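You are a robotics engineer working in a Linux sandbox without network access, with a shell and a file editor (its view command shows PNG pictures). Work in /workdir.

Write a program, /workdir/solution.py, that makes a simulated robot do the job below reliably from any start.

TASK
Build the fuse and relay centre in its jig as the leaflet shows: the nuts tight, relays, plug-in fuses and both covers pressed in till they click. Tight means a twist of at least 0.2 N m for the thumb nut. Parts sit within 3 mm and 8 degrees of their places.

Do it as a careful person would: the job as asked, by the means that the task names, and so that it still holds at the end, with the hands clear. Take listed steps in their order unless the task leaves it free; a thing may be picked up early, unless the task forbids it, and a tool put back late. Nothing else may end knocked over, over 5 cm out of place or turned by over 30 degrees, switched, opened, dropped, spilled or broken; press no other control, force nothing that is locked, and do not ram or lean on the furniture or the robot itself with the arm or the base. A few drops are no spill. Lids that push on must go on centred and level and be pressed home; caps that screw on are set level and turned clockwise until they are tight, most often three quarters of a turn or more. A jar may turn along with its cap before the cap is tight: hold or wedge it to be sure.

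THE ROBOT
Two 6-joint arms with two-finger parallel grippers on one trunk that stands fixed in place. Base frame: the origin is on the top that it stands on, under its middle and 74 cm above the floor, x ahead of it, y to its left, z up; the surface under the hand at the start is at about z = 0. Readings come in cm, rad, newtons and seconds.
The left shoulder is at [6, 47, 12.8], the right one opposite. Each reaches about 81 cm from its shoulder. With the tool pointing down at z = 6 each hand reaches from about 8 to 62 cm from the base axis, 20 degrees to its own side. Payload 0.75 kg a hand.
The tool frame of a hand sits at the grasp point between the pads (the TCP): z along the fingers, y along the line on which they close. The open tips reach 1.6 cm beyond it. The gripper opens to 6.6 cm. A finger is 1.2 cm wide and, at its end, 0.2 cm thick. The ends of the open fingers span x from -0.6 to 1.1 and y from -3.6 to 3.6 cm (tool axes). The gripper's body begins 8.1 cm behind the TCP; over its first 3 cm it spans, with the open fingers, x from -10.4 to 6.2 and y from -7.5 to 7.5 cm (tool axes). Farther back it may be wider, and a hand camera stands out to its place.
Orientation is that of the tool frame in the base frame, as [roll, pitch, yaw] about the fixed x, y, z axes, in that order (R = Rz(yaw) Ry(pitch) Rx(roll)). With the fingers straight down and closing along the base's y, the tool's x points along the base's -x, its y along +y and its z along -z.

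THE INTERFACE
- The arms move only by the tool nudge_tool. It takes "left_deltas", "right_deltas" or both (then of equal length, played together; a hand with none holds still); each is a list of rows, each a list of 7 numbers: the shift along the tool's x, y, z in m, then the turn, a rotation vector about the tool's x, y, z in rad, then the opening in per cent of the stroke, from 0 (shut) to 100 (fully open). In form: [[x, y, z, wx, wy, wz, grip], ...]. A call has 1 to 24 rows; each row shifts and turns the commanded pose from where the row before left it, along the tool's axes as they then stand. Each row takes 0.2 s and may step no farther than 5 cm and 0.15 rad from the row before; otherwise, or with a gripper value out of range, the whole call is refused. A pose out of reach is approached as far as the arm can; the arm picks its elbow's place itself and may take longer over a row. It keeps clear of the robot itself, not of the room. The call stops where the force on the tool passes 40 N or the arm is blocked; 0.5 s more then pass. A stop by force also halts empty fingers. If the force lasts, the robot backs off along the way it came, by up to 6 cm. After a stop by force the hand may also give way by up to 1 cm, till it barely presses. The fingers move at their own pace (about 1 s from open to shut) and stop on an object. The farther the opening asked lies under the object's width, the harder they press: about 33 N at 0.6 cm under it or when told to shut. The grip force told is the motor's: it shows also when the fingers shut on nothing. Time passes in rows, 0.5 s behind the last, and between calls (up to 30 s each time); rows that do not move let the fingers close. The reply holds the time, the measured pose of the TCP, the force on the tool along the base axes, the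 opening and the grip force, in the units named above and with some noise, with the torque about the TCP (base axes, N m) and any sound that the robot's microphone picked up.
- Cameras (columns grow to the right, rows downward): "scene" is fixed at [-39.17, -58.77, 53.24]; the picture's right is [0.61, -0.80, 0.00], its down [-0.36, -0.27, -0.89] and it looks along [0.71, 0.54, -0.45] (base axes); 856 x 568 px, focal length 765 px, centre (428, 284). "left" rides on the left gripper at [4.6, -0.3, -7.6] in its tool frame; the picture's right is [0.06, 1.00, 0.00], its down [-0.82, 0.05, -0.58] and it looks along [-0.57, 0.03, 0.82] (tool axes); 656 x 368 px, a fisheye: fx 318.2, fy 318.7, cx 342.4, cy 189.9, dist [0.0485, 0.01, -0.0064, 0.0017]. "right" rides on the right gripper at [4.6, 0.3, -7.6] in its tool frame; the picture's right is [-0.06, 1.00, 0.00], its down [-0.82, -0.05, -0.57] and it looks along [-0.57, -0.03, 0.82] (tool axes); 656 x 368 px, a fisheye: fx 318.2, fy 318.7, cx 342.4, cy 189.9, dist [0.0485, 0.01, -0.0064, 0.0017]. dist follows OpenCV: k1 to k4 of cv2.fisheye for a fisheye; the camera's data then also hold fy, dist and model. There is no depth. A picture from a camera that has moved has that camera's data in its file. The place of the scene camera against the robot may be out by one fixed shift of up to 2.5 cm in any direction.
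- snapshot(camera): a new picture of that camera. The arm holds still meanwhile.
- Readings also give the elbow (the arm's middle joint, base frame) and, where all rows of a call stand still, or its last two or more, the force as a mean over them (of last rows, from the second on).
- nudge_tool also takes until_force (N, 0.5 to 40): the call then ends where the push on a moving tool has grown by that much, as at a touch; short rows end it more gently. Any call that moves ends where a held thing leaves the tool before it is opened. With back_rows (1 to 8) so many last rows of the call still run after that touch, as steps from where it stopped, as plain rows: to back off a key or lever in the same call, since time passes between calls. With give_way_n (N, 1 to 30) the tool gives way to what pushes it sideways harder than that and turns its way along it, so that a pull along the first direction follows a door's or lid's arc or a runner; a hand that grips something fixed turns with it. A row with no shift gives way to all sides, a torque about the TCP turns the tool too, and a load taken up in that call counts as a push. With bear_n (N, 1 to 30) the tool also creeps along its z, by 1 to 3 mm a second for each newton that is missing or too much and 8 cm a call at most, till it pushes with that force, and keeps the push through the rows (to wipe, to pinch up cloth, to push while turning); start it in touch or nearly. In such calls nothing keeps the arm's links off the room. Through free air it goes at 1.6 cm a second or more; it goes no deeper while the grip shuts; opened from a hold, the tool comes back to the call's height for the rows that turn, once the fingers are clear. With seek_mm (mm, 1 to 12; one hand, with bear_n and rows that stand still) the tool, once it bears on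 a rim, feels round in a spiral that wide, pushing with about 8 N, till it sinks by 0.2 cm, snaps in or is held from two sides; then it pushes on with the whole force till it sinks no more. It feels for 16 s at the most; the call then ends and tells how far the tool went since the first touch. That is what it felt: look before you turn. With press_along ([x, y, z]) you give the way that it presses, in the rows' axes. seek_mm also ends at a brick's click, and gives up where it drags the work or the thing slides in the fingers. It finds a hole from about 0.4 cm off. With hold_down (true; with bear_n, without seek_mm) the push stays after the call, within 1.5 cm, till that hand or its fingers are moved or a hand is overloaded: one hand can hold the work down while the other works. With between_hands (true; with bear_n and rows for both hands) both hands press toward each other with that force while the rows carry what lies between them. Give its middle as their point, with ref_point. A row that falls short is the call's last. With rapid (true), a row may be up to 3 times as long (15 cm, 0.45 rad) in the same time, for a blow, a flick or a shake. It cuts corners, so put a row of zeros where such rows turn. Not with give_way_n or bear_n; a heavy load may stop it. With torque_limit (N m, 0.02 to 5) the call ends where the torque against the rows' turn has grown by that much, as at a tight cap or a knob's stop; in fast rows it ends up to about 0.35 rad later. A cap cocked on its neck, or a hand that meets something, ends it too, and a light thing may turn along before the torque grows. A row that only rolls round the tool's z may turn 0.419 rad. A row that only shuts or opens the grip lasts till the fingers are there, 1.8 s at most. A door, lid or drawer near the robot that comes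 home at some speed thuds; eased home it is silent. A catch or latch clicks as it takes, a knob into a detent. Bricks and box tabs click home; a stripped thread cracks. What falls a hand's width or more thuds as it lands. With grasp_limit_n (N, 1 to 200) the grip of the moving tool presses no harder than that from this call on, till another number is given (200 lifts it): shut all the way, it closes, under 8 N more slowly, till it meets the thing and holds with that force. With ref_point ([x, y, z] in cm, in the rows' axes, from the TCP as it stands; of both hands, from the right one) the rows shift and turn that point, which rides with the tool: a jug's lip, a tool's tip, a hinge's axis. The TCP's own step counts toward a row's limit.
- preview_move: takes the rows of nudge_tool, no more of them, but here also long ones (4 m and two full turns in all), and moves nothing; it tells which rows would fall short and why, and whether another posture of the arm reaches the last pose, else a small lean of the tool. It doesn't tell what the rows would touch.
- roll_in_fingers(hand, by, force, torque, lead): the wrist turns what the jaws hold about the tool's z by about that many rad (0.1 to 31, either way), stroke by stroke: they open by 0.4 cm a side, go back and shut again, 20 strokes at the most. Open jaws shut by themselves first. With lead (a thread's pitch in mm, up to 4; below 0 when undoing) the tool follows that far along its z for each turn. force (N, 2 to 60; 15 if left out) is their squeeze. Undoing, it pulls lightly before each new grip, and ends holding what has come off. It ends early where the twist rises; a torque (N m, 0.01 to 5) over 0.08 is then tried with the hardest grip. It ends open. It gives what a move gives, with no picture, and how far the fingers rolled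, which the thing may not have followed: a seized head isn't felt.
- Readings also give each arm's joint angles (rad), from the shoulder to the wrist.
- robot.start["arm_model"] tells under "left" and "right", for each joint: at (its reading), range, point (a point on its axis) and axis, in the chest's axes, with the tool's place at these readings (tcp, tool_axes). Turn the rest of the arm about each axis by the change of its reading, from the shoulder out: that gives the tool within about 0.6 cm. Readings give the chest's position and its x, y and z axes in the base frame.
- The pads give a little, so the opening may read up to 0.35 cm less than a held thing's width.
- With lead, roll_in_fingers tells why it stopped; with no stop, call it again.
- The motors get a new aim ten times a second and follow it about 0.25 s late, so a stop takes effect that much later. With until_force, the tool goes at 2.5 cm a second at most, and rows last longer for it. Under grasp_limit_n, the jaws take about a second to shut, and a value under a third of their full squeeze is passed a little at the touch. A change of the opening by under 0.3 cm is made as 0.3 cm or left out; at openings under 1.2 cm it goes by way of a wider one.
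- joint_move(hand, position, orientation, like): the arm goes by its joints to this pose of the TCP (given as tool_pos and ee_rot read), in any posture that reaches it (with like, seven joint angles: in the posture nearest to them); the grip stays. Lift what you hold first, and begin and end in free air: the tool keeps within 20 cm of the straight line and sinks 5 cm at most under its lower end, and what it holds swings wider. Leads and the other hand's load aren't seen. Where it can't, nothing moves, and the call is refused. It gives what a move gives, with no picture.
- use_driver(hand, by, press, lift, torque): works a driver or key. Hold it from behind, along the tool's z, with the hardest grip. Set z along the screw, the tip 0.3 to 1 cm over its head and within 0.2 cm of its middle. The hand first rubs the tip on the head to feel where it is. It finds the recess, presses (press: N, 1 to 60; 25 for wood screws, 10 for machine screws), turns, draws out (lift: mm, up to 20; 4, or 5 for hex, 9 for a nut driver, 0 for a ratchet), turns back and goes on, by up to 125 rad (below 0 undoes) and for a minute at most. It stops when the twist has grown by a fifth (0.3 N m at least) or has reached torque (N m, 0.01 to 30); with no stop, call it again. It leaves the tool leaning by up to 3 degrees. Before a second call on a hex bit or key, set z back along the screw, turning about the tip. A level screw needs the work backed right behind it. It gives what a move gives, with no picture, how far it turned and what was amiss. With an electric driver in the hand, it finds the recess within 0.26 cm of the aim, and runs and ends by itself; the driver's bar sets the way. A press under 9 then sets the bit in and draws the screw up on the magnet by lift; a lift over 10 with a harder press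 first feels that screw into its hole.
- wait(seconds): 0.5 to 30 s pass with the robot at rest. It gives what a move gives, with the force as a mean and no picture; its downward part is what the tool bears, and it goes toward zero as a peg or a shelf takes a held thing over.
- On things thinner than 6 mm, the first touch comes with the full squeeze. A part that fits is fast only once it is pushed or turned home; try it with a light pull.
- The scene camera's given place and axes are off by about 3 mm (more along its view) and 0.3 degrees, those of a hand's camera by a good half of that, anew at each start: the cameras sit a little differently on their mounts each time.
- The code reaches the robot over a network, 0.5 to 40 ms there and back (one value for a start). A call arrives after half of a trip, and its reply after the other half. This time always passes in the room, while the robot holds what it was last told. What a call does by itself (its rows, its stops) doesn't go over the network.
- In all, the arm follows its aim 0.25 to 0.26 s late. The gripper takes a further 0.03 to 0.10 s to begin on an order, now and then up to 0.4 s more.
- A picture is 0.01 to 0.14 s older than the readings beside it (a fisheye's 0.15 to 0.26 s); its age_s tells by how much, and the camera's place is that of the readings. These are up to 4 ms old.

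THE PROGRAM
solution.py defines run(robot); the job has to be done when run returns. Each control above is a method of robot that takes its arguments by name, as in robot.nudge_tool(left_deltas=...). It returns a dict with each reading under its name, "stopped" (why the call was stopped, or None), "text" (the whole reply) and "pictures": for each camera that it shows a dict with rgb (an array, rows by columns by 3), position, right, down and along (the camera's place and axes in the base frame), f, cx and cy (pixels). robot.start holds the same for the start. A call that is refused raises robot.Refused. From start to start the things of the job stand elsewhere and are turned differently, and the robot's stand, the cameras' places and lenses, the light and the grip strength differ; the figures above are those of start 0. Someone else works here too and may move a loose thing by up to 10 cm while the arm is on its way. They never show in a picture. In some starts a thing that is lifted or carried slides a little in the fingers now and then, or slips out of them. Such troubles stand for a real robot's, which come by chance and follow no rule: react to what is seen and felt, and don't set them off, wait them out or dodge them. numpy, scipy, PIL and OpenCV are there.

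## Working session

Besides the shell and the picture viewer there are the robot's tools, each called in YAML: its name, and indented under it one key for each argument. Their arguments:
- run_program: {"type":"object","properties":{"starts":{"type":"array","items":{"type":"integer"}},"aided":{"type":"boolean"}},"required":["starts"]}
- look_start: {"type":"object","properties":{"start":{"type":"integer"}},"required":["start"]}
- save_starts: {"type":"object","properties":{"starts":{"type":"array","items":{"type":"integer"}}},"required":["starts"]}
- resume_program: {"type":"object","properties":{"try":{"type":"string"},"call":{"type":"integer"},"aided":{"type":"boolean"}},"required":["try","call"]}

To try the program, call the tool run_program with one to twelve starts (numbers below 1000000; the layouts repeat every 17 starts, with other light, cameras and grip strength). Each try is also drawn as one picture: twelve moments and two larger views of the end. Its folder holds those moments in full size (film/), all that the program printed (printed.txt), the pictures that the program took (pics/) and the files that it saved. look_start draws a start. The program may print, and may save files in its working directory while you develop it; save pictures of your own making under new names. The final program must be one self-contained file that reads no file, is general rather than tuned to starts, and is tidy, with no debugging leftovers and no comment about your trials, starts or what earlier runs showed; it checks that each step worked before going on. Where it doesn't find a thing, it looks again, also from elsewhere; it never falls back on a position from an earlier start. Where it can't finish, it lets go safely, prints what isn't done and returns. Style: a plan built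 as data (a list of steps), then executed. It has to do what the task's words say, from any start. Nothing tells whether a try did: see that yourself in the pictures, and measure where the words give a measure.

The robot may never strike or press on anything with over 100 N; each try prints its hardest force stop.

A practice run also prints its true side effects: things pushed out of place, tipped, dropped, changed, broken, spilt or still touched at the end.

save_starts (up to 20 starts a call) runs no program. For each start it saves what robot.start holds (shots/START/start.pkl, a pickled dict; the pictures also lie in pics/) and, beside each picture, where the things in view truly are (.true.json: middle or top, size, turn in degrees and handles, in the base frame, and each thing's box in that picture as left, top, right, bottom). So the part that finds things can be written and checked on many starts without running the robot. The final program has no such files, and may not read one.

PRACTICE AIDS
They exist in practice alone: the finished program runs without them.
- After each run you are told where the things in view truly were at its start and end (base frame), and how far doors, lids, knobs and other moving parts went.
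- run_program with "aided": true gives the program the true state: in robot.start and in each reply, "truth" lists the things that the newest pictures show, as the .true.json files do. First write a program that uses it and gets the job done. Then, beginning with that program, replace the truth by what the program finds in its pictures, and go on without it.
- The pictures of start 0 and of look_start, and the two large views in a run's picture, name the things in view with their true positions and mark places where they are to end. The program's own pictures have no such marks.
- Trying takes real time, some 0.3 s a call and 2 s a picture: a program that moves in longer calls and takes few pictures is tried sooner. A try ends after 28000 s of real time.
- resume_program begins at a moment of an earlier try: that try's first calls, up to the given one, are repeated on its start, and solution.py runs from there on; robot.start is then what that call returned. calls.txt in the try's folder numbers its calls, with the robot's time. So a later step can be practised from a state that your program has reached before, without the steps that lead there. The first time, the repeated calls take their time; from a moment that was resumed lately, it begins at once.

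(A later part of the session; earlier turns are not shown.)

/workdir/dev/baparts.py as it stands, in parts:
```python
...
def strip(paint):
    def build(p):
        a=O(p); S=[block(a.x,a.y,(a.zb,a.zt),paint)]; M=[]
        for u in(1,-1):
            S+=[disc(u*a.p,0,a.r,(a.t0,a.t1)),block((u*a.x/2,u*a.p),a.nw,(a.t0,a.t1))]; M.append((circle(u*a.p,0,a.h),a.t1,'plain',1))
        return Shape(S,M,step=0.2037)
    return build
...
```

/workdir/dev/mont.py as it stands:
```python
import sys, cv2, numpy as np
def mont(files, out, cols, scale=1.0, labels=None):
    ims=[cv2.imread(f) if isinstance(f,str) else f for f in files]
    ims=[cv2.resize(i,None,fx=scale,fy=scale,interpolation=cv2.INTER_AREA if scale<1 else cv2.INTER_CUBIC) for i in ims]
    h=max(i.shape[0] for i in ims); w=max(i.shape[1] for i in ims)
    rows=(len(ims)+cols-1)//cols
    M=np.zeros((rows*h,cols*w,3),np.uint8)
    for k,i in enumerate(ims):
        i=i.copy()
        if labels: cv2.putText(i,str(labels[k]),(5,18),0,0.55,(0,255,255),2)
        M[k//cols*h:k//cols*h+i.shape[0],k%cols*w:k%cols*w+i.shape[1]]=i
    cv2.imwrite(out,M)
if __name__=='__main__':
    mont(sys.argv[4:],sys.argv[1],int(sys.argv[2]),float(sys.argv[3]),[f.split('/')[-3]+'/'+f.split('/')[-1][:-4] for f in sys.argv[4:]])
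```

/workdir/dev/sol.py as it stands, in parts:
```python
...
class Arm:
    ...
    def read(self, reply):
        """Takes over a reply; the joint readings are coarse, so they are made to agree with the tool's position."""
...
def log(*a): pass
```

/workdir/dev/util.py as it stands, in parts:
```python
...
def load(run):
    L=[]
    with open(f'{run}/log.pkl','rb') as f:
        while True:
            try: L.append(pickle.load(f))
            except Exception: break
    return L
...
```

View /workdir/tmp/m.png

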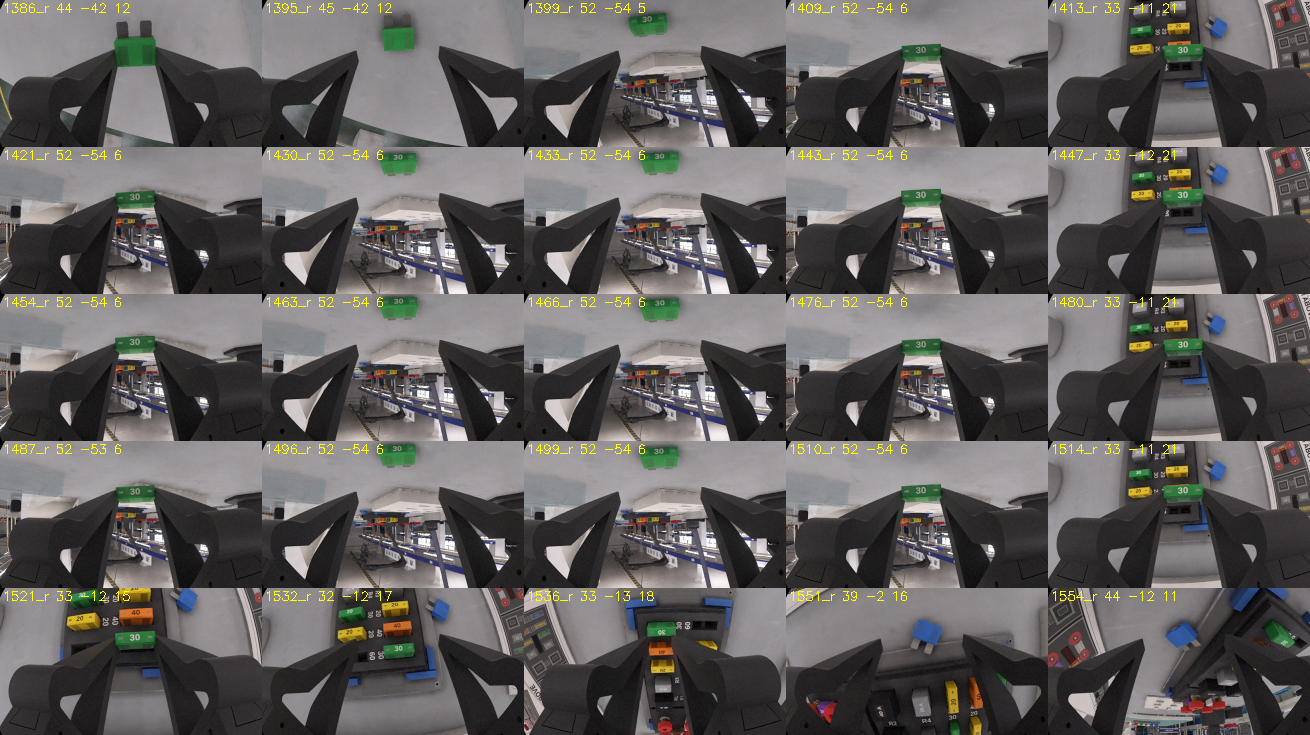

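```bash
cd /workdir; grep -H "in the way" runs/04[3-9]_*/log.txt runs/03[4-9]_*/log.txt | cut -c1-150 | head -30; sed -n 1,40p dev/util.py | head -60; sed -n 1,50p dev/live.py
```

```text
runs/043_start23/log.txt: 493   TROUBLE thumb nut 2, far row something is in the way
runs/043_start23/log.txt:1105   TROUBLE 20 A fuse, far row something is in the way
runs/043_start24/log.txt: 299   TROUBLE thumb nut 1, far row something is in the way
runs/043_start25/log.txt:1332   TROUBLE 30 A fuse, far row something is in the way
runs/043_start33/log.txt:1090   TROUBLE micro relay, far row something is in the way
runs/043_start33/log.txt:1172   TROUBLE micro relay, near row something is in the way
runs/044_start1011/log.txt: 470   TROUBLE thumb nut 1, near row something is in the way
runs/045_start1019/log.txt: 888   TROUBLE power relay, near row something is in the way
runs/045_start1021/log.txt:1676   TROUBLE stud cover something is in the way
runs/045_start1021/log.txt:1692   TROUBLE stud cover something is in the way
runs/045_start1021/log.txt:1802   TROUBLE socket cover something is in the way
runs/045_start1021/log.txt:1818   TROUBLE socket cover something is in the way
runs/045_start1021/log.txt:1833   TROUBLE socket cover something is in the way
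runs/045_start1021/log.txt:1927   TROUBLE socket cover something is in the way
runs/045_start1021/log.txt:1962   TROUBLE socket cover something is in the way
runs/045_start1022/log.txt:1829   TROUBLE socket cover something is in the way
runs/045_start1025/log.txt:1499   TROUBLE 30 A fuse, far row something is in the way
runs/045_start1025/log.txt:1513   TROUBLE 30 A fuse, far row something is in the way
runs/045_start1025/log.txt:1716   TROUBLE 30 A fuse, far row something is in the way
runs/045_start1025/log.txt:1731   TROUBLE 30 A fuse, far row something is in the way
runs/045_start1025/log.txt:1824   TROUBLE 30 A fuse, far row something is in the way
runs/045_start1027/log.txt:1806   TROUBLE stud cover something is in the way
runs/045_start1027/log.txt:1821   TROUBLE stud cover something is in the way
runs/045_start1027/log.txt:1837   TROUBLE stud cover something is in the way
runs/036_start13/log.txt:1306   TROUBLE 30 A fuse, near row something is in the way
import pickle,sys,os,cv2,numpy as np
sys.path.insert(0,'/workdir/dev')
from mont import mont
np.set_printoptions(precision=3,suppress=True,linewidth=200)
def load(run):
    L=[]
    with open(f'{run}/log.pkl','rb') as f:
        while True:
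            try: L.append(pickle.load(f))
            except Exception: break
    return L
def pic(run,n,cam,p):
    p=dict(p)
    f=f"{run}/{p['file']}" if 'file' in p else f"{run}/pics/{n:03d}_{cam}.png"
    p['rgb']=cv2.imread(f)[:,:,::-1].copy()
    return p
def gam(im,g=0.6): return (255*(im/255.)**g).astype(np.uint8)
def views(run,cams=('left','right')):
    from sol import View
    out=[];last=None
    for n,name,kw,rep,dt in load(run):
        if 'left_tool_pos' in rep: last=rep
        if name=='snapshot' and kw['camera'] in cams:
            c=kw['camera']; v=View(pic(run,n,c,rep['pictures'][c])); v.n=n; v.hand=c; v.rep=last; v.truth=rep.get('truth'); v.run=run
            out.append(v)
    return out
def ortho(v,T,xr,yr,z,step,grid=True,g=0.7):
    from sol import level_grid,sample,apply
    G=level_grid(xr,yr,z,step); px=v.project(apply(T,G))
    im=sample(v.image,px)*v.inside(px)[...,None]
    return gridded(gam(im[:,:,::-1],g),xr,yr,step) if grid else im
def gridded(im,xr,yr,step,every=1):
    im=np.ascontiguousarray(im[::-1,::-1]); H,W=im.shape[:2]
    for x in range(int(np.ceil(xr[0])),int(xr[1])+1,every):
        r=int(round(H-1-(x-xr[0])/step)); cv2.putText(im,str(x),(0,r+4),0,0.4,(0,255,255),1)
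        for y in range(int(np.ceil(yr[0])),int(yr[1])+1,every):
            c=int(round(W-1-(y-yr[0])/step)); cv2.circle(im,(c,r),1,(0,255,0),-1)
    for y in range(int(np.ceil(yr[0])),int(yr[1])+1,every):
        c=int(round(W-1-(y-yr[0])/step)); cv2.putText(im,str(y),(c-6,12),0,0.4,(0,255,255),1)
    return im
"""helpers: a run's bench at a checkpoint, and its views by call number"""
import sys,glob,io; sys.path.insert(0,'/workdir/dev')
from util import *
import sol; from sol import *
G=vars(sol); exec(open('/workdir/exp/rec.py').read(),G); G['run']=None; exec(open('/workdir/exp/dev.py').read(),G); G['log']=lambda *a: print(*a)
def rundir(r): return r if r.startswith('/') else sorted(glob.glob(f'/workdir/runs/{r}*'))[0]
class S0: start=pickle.load(open('/workdir/shots/0/start.pkl','rb'))
def bench_at(r,n):
    d=rundir(r); k=max(int(f.split('/')[-1][:-3]) for f in glob.glob(d+'/ck/*.pk') if int(f.split('/')[-1][:-3])<=n)
    return G['upgrade'](G['_U'](open(f'{d}/ck/{k}.pk','rb')).load()[0],S0)
_L={}
def view(r,b,n0):
    d=rundir(r)
    if d not in _L: _L[d]=load(d)
    last=None; out=None
    for n,name,kw,rep,dt in _L[d]:
        if n>n0: break
        if 'left_tool_pos' in rep: last=rep
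        if name=='snapshot': out=(n,kw['camera'],rep,last)
    n,h,rep,last=out; a=b.arms[h]
    class Rb:
        def wait(s,seconds): return last
        def snapshot(s,camera): return {'pictures':{h:pic(d,n,h,rep['pictures'][h])}}
    a.robot=Rb(); v=a.look(); v.truth=rep.get('truth'); v.n=n; v.arm=a; return v
def flip(im): return im[::-1,::-1].copy()
```

```bash
cd /workdir; awk '$1>=1345 && $1<=1400' runs/050_start209/calls.txt | awk '{printf "%s:%s:%s ", $1,$2,substr($4,1,1)}'; echo; cut -d' ' -f4 runs/050_start209/calls.txt | sort | uniq -c; ls runs/050_start209/pics/*.png | sed 's/.*\///' | sort -n | head -12 | tr '\n' ' '; head -30 runs/050_start209/calls.txt | awk '{printf "%s:%s ", $1,substr($4,1,1)}'
```

```text
1345:1778.9:n 1346:1779.9:w 1347:1779.9:s 1348:1785.4:n 1349:1787.3:n 1350:1788.3:w 1351:1788.4:s 1352:1789.6:n 1353:1790.6:w 1354:1792.0:n 1355:1797.4:n 1356:1799.3:n 1357:1800.4:w 1358:1800.4:s 1359:1801.5:n 1360:1802.2:n 1361:1803.0:n 1362:1803.7:n 1363:1804.7:n 1364:1805.8:n 1365:1807.0:n 1366:1808.0:w 1367:1808.0:s 1368:1809.0:n 1369:1810.0:w 1370:1810.0:s 1371:1811.0:n 1372:1811.8:n 1373:1812.5:n 1374:1813.2:n 1375:1814.1:n 1376:1814.8:n 1377:1816.0:n 1378:1816.9:n 1379:1818.0:w 1380:1818.0:s 1381:1823.4:n 1382:1825.4:n 1383:1826.4:w 1384:1826.4:s 1385:1827.7:n 1386:1828.7:w 1387:1829.8:n 1388:1835.2:n 1389:1837.2:n 1390:1838.2:w 1391:1838.3:s 1392:1839.2:n 1393:1840.0:n 1394:1840.7:n 1395:1841.5:n 1396:1842.6:n 1397:1843.6:n 1398:1844.7:n 1399:1845.7:w 1400:1845.8:s 
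     20 joint_move
   1186 nudge_tool
    236 snapshot
    240 wait
000_left.png 000_right.png 000_scene.png 011_left.png 014_left.png 018_left.png 021_left.png 025_left.png 029_left.png 034_left.png 039_right.png 043_right.png 1:j 2:n 3:n 4:j 5:n 6:n 7:n 8:w 9:s 10:n 11:w 12:s 13:n 14:w 15:s 16:n 17:w 18:s 19:n 20:w 21:s 22:n 23:w 24:s 25:n 26:n 27:w 28:s 29:n 30:n 
```

```bash
cd /workdir; export OMP_NUM_THREADS=1 OPENBLAS_NUM_THREADS=1; cat > tmp/way.py <<'E'
import sys,re,glob; sys.path.insert(0,'/workdir/dev')
from util import *
for d in sorted(glob.glob('/workdir/runs/04[3-9]_*'))+['/workdir/runs/036_start13']:
    try: T=open(d+'/log.txt').read().splitlines()
    except FileNotFoundError: continue
    hits=[i for i,l in enumerate(T) if 'in the way' in l]
    if not hits: continue
    L={l[0]:l for l in load(d) if not l[1].startswith('note')}
    for i in hits:
        n=int(T[i].split()[0]); print(d[-14:],T[i][:44].strip(),'| before:',T[i-1][:24].strip())
        h='left' if 'left_deltas' in L[n][2] else 'right'
        out=[]
        for k in range(n-4,n+2):
            _,name,kw,rep,dt=L[k]
            if h+'_tool_pos' in rep:
                rows=kw.get(h+'_deltas',[])
                out.append('%s%d z%.2f f%.0f'%(name[0],len(rows),rep[h+'_tool_pos'][2],rep[h+'_ft_force'][2]))
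        print('      ',' ; '.join(out))
E
python3 tmp/way.py | cut -c1-170 | head -60
```

```text
ns/043_start23 493   TROUBLE thumb nut 2, far row somethin | before: 491    over its place [
       n1 z8.51 f2 ; w0 z8.46 f-1 ; n1 z9.73 f-3 ; n1 z9.75 f1 ; w0 z9.65 f1
ns/043_start23 1105   TROUBLE 20 A fuse, far row something | before: 1102    felt [-0.02  0.4
       n12 z6.49 f8 ; j0 z6.49 f2 ; n2 z8.22 f-5 ; n1 z7.94 f2 ; n1 z7.93 f14 ; w0 z7.93 f13
ns/043_start24 299   TROUBLE thumb nut 1, far row somethin | before: 297    over its place [
       n1 z8.39 f-3 ; w0 z8.44 f-2 ; n1 z9.67 f-3 ; n1 z9.68 f-1 ; w0 z9.57 f-1
ns/043_start25 1332   TROUBLE 30 A fuse, far row something | before: 1329    last look 0.66 (
       w0 z4.41 f-2 ; n1 z4.39 f-3 ; n1 z4.20 f2 ; n1 z3.95 f1 ; w0 z3.96 f1
ns/043_start33 1090   TROUBLE micro relay, far row somethin | before: 1086    over its place [
       n2 z6.72 f-10 ; n2 z5.76 f-6 ; n1 z5.75 f-7 ; n1 z6.49 f0 ; w0 z6.51 f-0
ns/043_start33 1172   TROUBLE micro relay, near row somethi | before: 1170    last look 0.45 (
       n9 z5.72 f-2 ; w0 z5.66 f-1 ; n1 z5.66 f1 ; n1 z5.19 f0 ; w0 z5.22 f-0
/044_start1011 470   TROUBLE thumb nut 1, near row somethi | before: 466    last look 0.48 (
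       n1 z4.71 f1 ; n1 z4.08 f3 ; n1 z3.68 f8 ; n1 z3.66 f19 ; w0 z3.66 f20
/045_start1019 888   TROUBLE power relay, near row somethi | before: 885    over its place [
       w0 z6.78 f2 ; n1 z7.26 f-4 ; n1 z7.22 f-2 ; n1 z7.16 f11 ; w0 z7.15 f10
/045_start1021 1676   TROUBLE stud cover something is in th | before: 1672    last look 0.57 (
       n1 z11.91 f1 ; n1 z10.90 f-1 ; n1 z10.49 f12 ; n1 z10.48 f15 ; w0 z10.48 f14
/045_start1021 1692   TROUBLE stud cover something is in th | before: 1688    last look 0.66 (
       n1 z11.73 f0 ; n1 z10.78 f3 ; n1 z10.48 f14 ; n1 z10.41 f16 ; w0 z10.36 f18
/045_start1021 1802   TROUBLE socket cover something is in | before: 1798    last look 0.57 (
       n1 z10.30 f1 ; n1 z9.51 f2 ; n1 z9.02 f6 ; n1 z8.98 f18 ; w0 z8.98 f17
/045_start1021 1818   TROUBLE socket cover something is in | before: 1814    last look 0.64 (
       n1 z10.48 f-2 ; n1 z9.65 f3 ; n1 z9.02 f8 ; n1 z8.97 f20 ; w0 z8.97 f19
/045_start1021 1833   TROUBLE socket cover something is in | before: 1829    last look 0.55 (
       n1 z10.46 f-0 ; n1 z9.56 f3 ; n1 z9.03 f10 ; n1 z9.00 f16 ; w0 z9.00 f17
/045_start1021 1927   TROUBLE socket cover something is in | before: 1923    last look 0.63 (
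       n1 z10.52 f-2 ; n1 z9.55 f2 ; n1 z9.03 f9 ; n1 z8.98 f19 ; w0 z8.98 f20
/045_start1021 1962   TROUBLE socket cover something is in | before: 1958    last look 0.57 (
       n1 z10.48 f0 ; n1 z9.49 f4 ; n1 z8.98 f12 ; n1 z8.95 f19 ; w0 z8.95 f20
/045_start1022 1829   TROUBLE socket cover something is in | before: 1825    last look 0.59 (
       n1 z11.27 f-2 ; n1 z10.24 f3 ; n1 z9.99 f7 ; n1 z9.95 f19 ; w0 z9.95 f18
/045_start1025 1499   TROUBLE 30 A fuse, far row something | before: 1496    last look 0.89 (
       w0 z4.11 f0 ; n1 z4.11 f-0 ; n1 z3.33 f5 ; n1 z3.30 f12 ; w0 z3.30 f12
/045_start1025 1513   TROUBLE 30 A fuse, far row something | before: 1510    last look 0.66 (
       w0 z4.85 f-0 ; n1 z4.88 f1 ; n1 z4.17 f-1 ; n1 z4.06 f17 ; w0 z4.05 f18
/045_start1025 1716   TROUBLE 30 A fuse, far row something | before: 1712    last look 0.71 (
       n1 z4.50 f2 ; n1 z4.26 f-0 ; n1 z3.71 f14 ; n1 z3.71 f20 ; w0 z3.71 f20
/045_start1025 1731   TROUBLE 30 A fuse, far row something | before: 1728    last look 0.39 (
       w0 z4.86 f0 ; n1 z4.87 f0 ; n1 z4.09 f2 ; n1 z3.94 f17 ; w0 z3.58 f13
/045_start1025 1824   TROUBLE 30 A fuse, far row something | before: 1820    last look 0.62 (
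       n1 z4.93 f0 ; n1 z3.92 f3 ; n1 z3.49 f11 ; n1 z3.48 f21 ; w0 z3.48 f22
/045_start1027 1806   TROUBLE stud cover something is in th | before: 1802    last look 0.57 (
       n1 z11.83 f1 ; n1 z11.40 f2 ; n1 z10.81 f5 ; n1 z10.76 f18 ; w0 z10.76 f18
/045_start1027 1821   TROUBLE stud cover something is in th | before: 1817    last look 0.60 (
       n1 z11.99 f0 ; n1 z11.20 f2 ; n1 z10.75 f8 ; n1 z10.75 f18 ; w0 z10.74 f19
/045_start1027 1837   TROUBLE stud cover something is in th | before: 1833    last look 0.61 (
       n1 z10.98 f-1 ; n1 z10.27 f-0 ; n1 z9.90 f14 ; n1 z9.88 f18 ; w0 z9.88 f18
ns/036_start13 1306   TROUBLE 30 A fuse, near row something | before: 1303    last look 0.01 (
       w0 z3.65 f2 ; n1 z3.62 f1 ; n1 z3.26 f4 ; n1 z2.99 f8 ; w0 z2.97 f9
```

```bash
cd /workdir; ls; cmp solution.py old/final_050.py && echo same; wc -l solution.py; ls src
```

```text
data
dev
exp
old
pics
runs
shots
solution.py
src
start0
tmp
same
2470 solution.py
10_geom.py
20_view.py
30_shapes.py
40_things.py
45_kinds.py
50_arm.py
60_calib.py
62_find.py
63_spot.py
65_recognise.py
70_bench.py
72_startup.py
74_stock.py
75_plan.py
80_skills.py
90_job.py
```

```bash
cd /workdir; cat src/50_arm.py
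```

```text
# ---------------------------------------------------------------- moving an arm

FULL_OPENING = 6.6
# How much torque a joint gives for each radian that it is kept from its aim, in N cm.
JOINT_STIFFNESS = 34000.0
# Turning a joint back through its slack costs more accuracy than it gains, unless it is off by more than this.
LEAST_REVERSAL = np.array([1.0, 2.5, 2.0, 2.0, 2.0, 3.0]) / 1000
# The robot keeps each hand out of a dome round its arm's base: its radius, and the height from which it narrows.
KEEP_OUT, DOME_FOOT = 12.8, 4.4


class Trouble(Exception):
    """A step did not work; the bench is looked over and the step is tried again."""


class Stopped(Trouble):
    """The robot ended a move early."""


class Arm:
    """One arm with its camera.

    The joints sag and stick, so each is aimed past its goal by its slack, and they read wrong by
    offsets that calibrate() finds. All poses that go in or come out are true ones.
    """

    def __init__(self, robot, hand, sounds):
        self.robot, self.hand, self.sounds = robot, hand, sounds
        self.side = 1 if hand == "left" else -1
        self.read_kin = Kinematics(robot.start["arm_model"][hand], np.array(robot.start["chest position"]))
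        self.kin = copy.copy(self.read_kin)
        self.offsets = np.zeros(6)
        self.read(robot.start)
        self.read_mount = inv(self.kin.forward(self.q)) @ View(robot.start["pictures"][hand]).read_pose
        self.mount = self.finger_mount = self.read_mount
        self.grip = FULL_OPENING
        self.lose_aim()
        self.held = self.hold = self.in_hand = self.as_taken = None

    def read(self, reply):
        """Takes over a reply; the joint readings are coarse, so they are made to agree with the tool's position."""
        rough = self.kin.from_reading(reply[self.hand + "_joint angles"])
        gap = reply[self.hand + "_tool_pos"] - self.read_kin.forward(rough)[:3, 3]
        self.q = rough + np.linalg.lstsq(self.read_kin.jacobian(rough)[:3], gap, rcond=0.03)[0]
        self.opening = reply[self.hand + "_grip_width"]
        self.force = np.array(reply[self.hand + "_ft_force"])
        self.torque = np.array(reply[self.hand + "_ft_torque"])
        self.sounds += [line for line in reply.get("text", "").splitlines() if line.startswith("heard")]
        self.reply = reply

    @property
    def joints(self):
        return self.q + self.offsets

    @property
    def tool(self):
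        return self.kin.forward(self.joints)

    def reach(self, pose):
        """Joint angles for a pose, or None unless the arm has room to move there."""
        q = self.kin.inverse(pose)
        if q is not None and self.kin.margin(q) > 0.15 and q[2] > 0.55 and 0.35 < q[4] < 2.05:
            return q
        return None

    def off_base(self, q, opening):
        """How far the hand is outside the dome round the base."""
        if q[2] < 1.9:
            return math.inf
        points = apply(self.kin.forward(q - self.offsets), hand_points(opening))
        x, y, z = (points - (*self.kin.shoulder[:2], DOME_FOOT)).T
        return float(np.sqrt(x * x + y * y + np.maximum(z, 0.0) ** 2).min()) - KEEP_OUT

    @staticmethod
    def effort(q):
        """How awkward a posture is: the arm stretched, the wrist straight or folded, the forearm rolled."""
        return (3 * max(0.0, 0.9 - q[2]) + max(0.0, 0.7 - q[4]) + 2 * max(0.0, q[4] - 1.85)
                + 0.15 * abs(q[3]) + 0.05 * abs(q[5]))

    def slack(self, q):
        """How far each joint sags from its aim, and how far to either side of that it sticks."""
        frames = self.kin.frames(q)
        reach = math.hypot(*(frames[4][:2, 3] - self.kin.shoulder[:2]))
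        sag = np.array([0.0, 0.65 * reach - 6.0, 5.0, 0.0, 0.0, 0.0])
        stick = np.array([2.0, 0.22 * reach + 8.5, 9.0, 4.5, 6.5, 4.0])
        return sag / 1000 + self.bias, stick / 1000

    def nudge(self, steps, **options):
        """Plays steps of the tool, each a shift and a turn in its own axes."""
        percent = float(np.clip(self.grip / FULL_OPENING * 100, 0, 100))
        rows = [[*(np.array(step[:3]) / 100).tolist(), *map(float, step[3:]), percent] for step in steps]
        for first in range(0, len(rows), 24):
            self.read(self.robot.nudge_tool(**{self.hand + "_deltas": rows[first:first + 24]}, **options))
            if self.reply["stopped"] or "out of reach" in self.reply["text"]:
                self.lose_aim()
                raise Stopped(self.reply["stopped"] or "the arm fell short")

    def drive(self, aims, rests=0, **options):
        """Takes the motors' aims through a list of joint angles."""
        steps, pending = [], list(aims)[::-1]
        while pending:
            step = to_twist(inv(self.kin.forward(self.aim)) @ self.kin.forward(pending[-1]))
            count = math.ceil(max(norm(step[:3]) / 4.5, norm(step[3:]) / 0.145))
            if count > 1:
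                pending += list(np.linspace(pending[-1], self.aim, count + 1)[1:-1])
            else:
                steps.append(step)
                self.aim = pending.pop()
        self.nudge(steps + [np.zeros(6)] * rests, **options)

    def follow(self, path, free=True, **options):
        """Takes the joints through a list of angles. In free air, what they end off by is learnt for the next move."""
        start = here = self.joints
        aims, driven = [self.aim], np.zeros(6, bool)
        for goal in path:
            moving = np.abs(goal - here) > np.where((goal - here) * self.sides < 0, LEAST_REVERSAL, 6e-4)
            self.sides, driven = np.where(moving, np.sign(goal - here), self.sides), driven | moving
            sag, stick = self.slack(goal - self.offsets)
            aims.append(np.where(driven, goal - self.offsets - sag + self.sides * stick, aims[-1]))
            here = np.where(moving, goal, here)
        self.drive(aims[1:], **options)
        if free:
            moved = (self.joints - start) * np.sign(here - start) > 0.003
            self.bias += np.where(moved, 0.7, 0.4 * driven) * np.clip(self.joints - path[-1], -0.02, 0.02)

    def lose_aim(self):
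        """Guesses the aim after a call in which the robot chose it."""
        self.bias, self.sides = np.zeros(6), np.zeros(6)
        self.aim, self.aim_known = self.q - self.slack(self.q)[0], False

    def aim_anew(self):
        """Gives the arm a known aim again, where it stands."""
        self.lose_aim()
        pose = self.read_kin.forward(self.aim)
        position, orientation = pose[:3, 3].tolist(), Rotation.from_matrix(pose[:3, :3]).as_euler("xyz").tolist()
        self.read(self.robot.joint_move(hand=self.hand, position=position, orientation=orientation,
                                        like=self.kin.to_reading(self.aim)))
        self.aim_known = True

    def move(self, goal, step=3.0, **options):
        """Moves the tool straight to a pose."""
        path, origin = [self.joints], self.tool
        gap = to_twist(inv(origin) @ goal)
        count = int(max(norm(gap[:3]) / step, norm(gap[3:]) / 0.12)) + 1
        for share in np.arange(1, count + 1) / count:
            q = self.kin.inverse(origin @ from_twist(gap * share), path[-1])
            if q is None or self.kin.margin(q) < 0.02 or np.abs(q - path[-1]).max() > 0.6:
                raise Trouble("the arm cannot go straight there")
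            path.append(q)
        self.follow(path[1:], **options)

    def lower(self, goal, heights, free=True, way_up=UP):
        """Comes down toward a pose step by step, so that each joint keeps to one side of its slack."""
        for height in heights:
            self.move(shift(*height * way_up) @ goal, 1.5, free=free)
            if free and self.miss(goal) @ way_up < -height - (0.5 if self.force[2] > 6 else 0.9):
                self.bias = np.zeros(6)
                raise Trouble("something is in the way")

    def rise(self, height):
        """Goes straight up or down, or by the shoulder alone where the arm is too far stretched for that."""
        if not self.aim_known:
            self.aim_anew()
        q = self.kin.inverse(raised(self.tool, height), self.joints)
        if q is None or q[2] < 0.4 or self.kin.margin(q) < 0.03 or abs(q[4]) < 0.2:
            self.follow([self.joints + (0, height / self.kin.jacobian(self.joints)[2, 1], 0, 0, 0, 0)], free=False)
        else:
            self.move(raised(self.tool, height), 1.5, free=False)

    def hang(self, position):
        """Aims the joints at the middle of their slack for this place, so that the tool goes along with a thing."""
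        q = self.kin.inverse(make_pose(self.tool, position), self.joints) - self.offsets
        self.drive([np.append((q - self.slack(q)[0])[:5], self.aim[5])])

    def roll(self, angle, **options):
        count = int(abs(angle) / 0.4) + 1
        self.aim = self.aim + (0, 0, 0, 0, 0, angle)
        self.nudge([(0, 0, 0, 0, 0, angle / count)] * count, **options)

    def bear_down(self, touching, force):
        """Pushes down with about this force, by aiming the shoulder and the elbow on from their aim at the touch."""
        levers = -self.kin.jacobian(self.joints)[2] * (0, 1, 0.6, 0, 0, 0)
        self.drive([touching + levers * force / JOINT_STIFFNESS], rests=1)

    def feel_for_hole(self, force, radius):
        down = (self.tool[:3, :3].T @ -UP).tolist()
        with contextlib.suppress(Stopped):
            self.nudge([np.zeros(6)] * 12, bear_n=force, seek_mm=10 * radius, press_along=down)
        self.aim_anew()

    def swing(self, start, goal):
        """Joint angles along the way on which all joints turn evenly."""
        coarse = [self.kin.forward(q) for q in np.linspace(start, goal, 9)]
        gaps = [to_twist(inv(a) @ b) for a, b in zip(coarse, coarse[1:])]
        count = int(8 * max(max(norm(gap[:3]) / 4.0, norm(gap[3:]) / 0.135) for gap in gaps)) + 1
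        return list(np.linspace(start, goal, count + 1)[1:])

    def miss(self, goal, point=TIP):
        """How far a point of the tool still has to go."""
        return apply(goal, point) - apply(self.tool, point)

        self.grip = opening
        self.nudge([np.zeros(6)])

    def look(self):
        self.read(self.robot.wait(seconds=0.5))
        view = View(self.robot.snapshot(camera=self.hand)["pictures"][self.hand])
        view.q, view.opening = self.q, self.opening
        self.place(view)
        return view

    def place(self, view):
        """Gives a view its true pose and blanks out the fingers."""
        view.tool = self.kin.forward(view.q + self.offsets)
        view.pose = view.tool @ self.mount
        seen_tool = view.pose @ inv(self.finger_mount)
        fingers = [solid.moved(seen_tool) for solid in finger_solids(view.opening, 0.1)]
        view.free = view.in_lens & (1 - view.cover(fingers))


def viewpoint(point, distance, yaw, tilt):
    """The tool's pose that has a point in the camera's clear view, beyond the fingertips."""
    pose = tool_down((0, 0, 0), yaw, tilt)
    pose[:3, 3] = np.asarray(point) - apply(pose, np.array([4.6, 0.0, -7.6]) + distance * unit([-0.36, 0.0, 0.93]))
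    return pose
```

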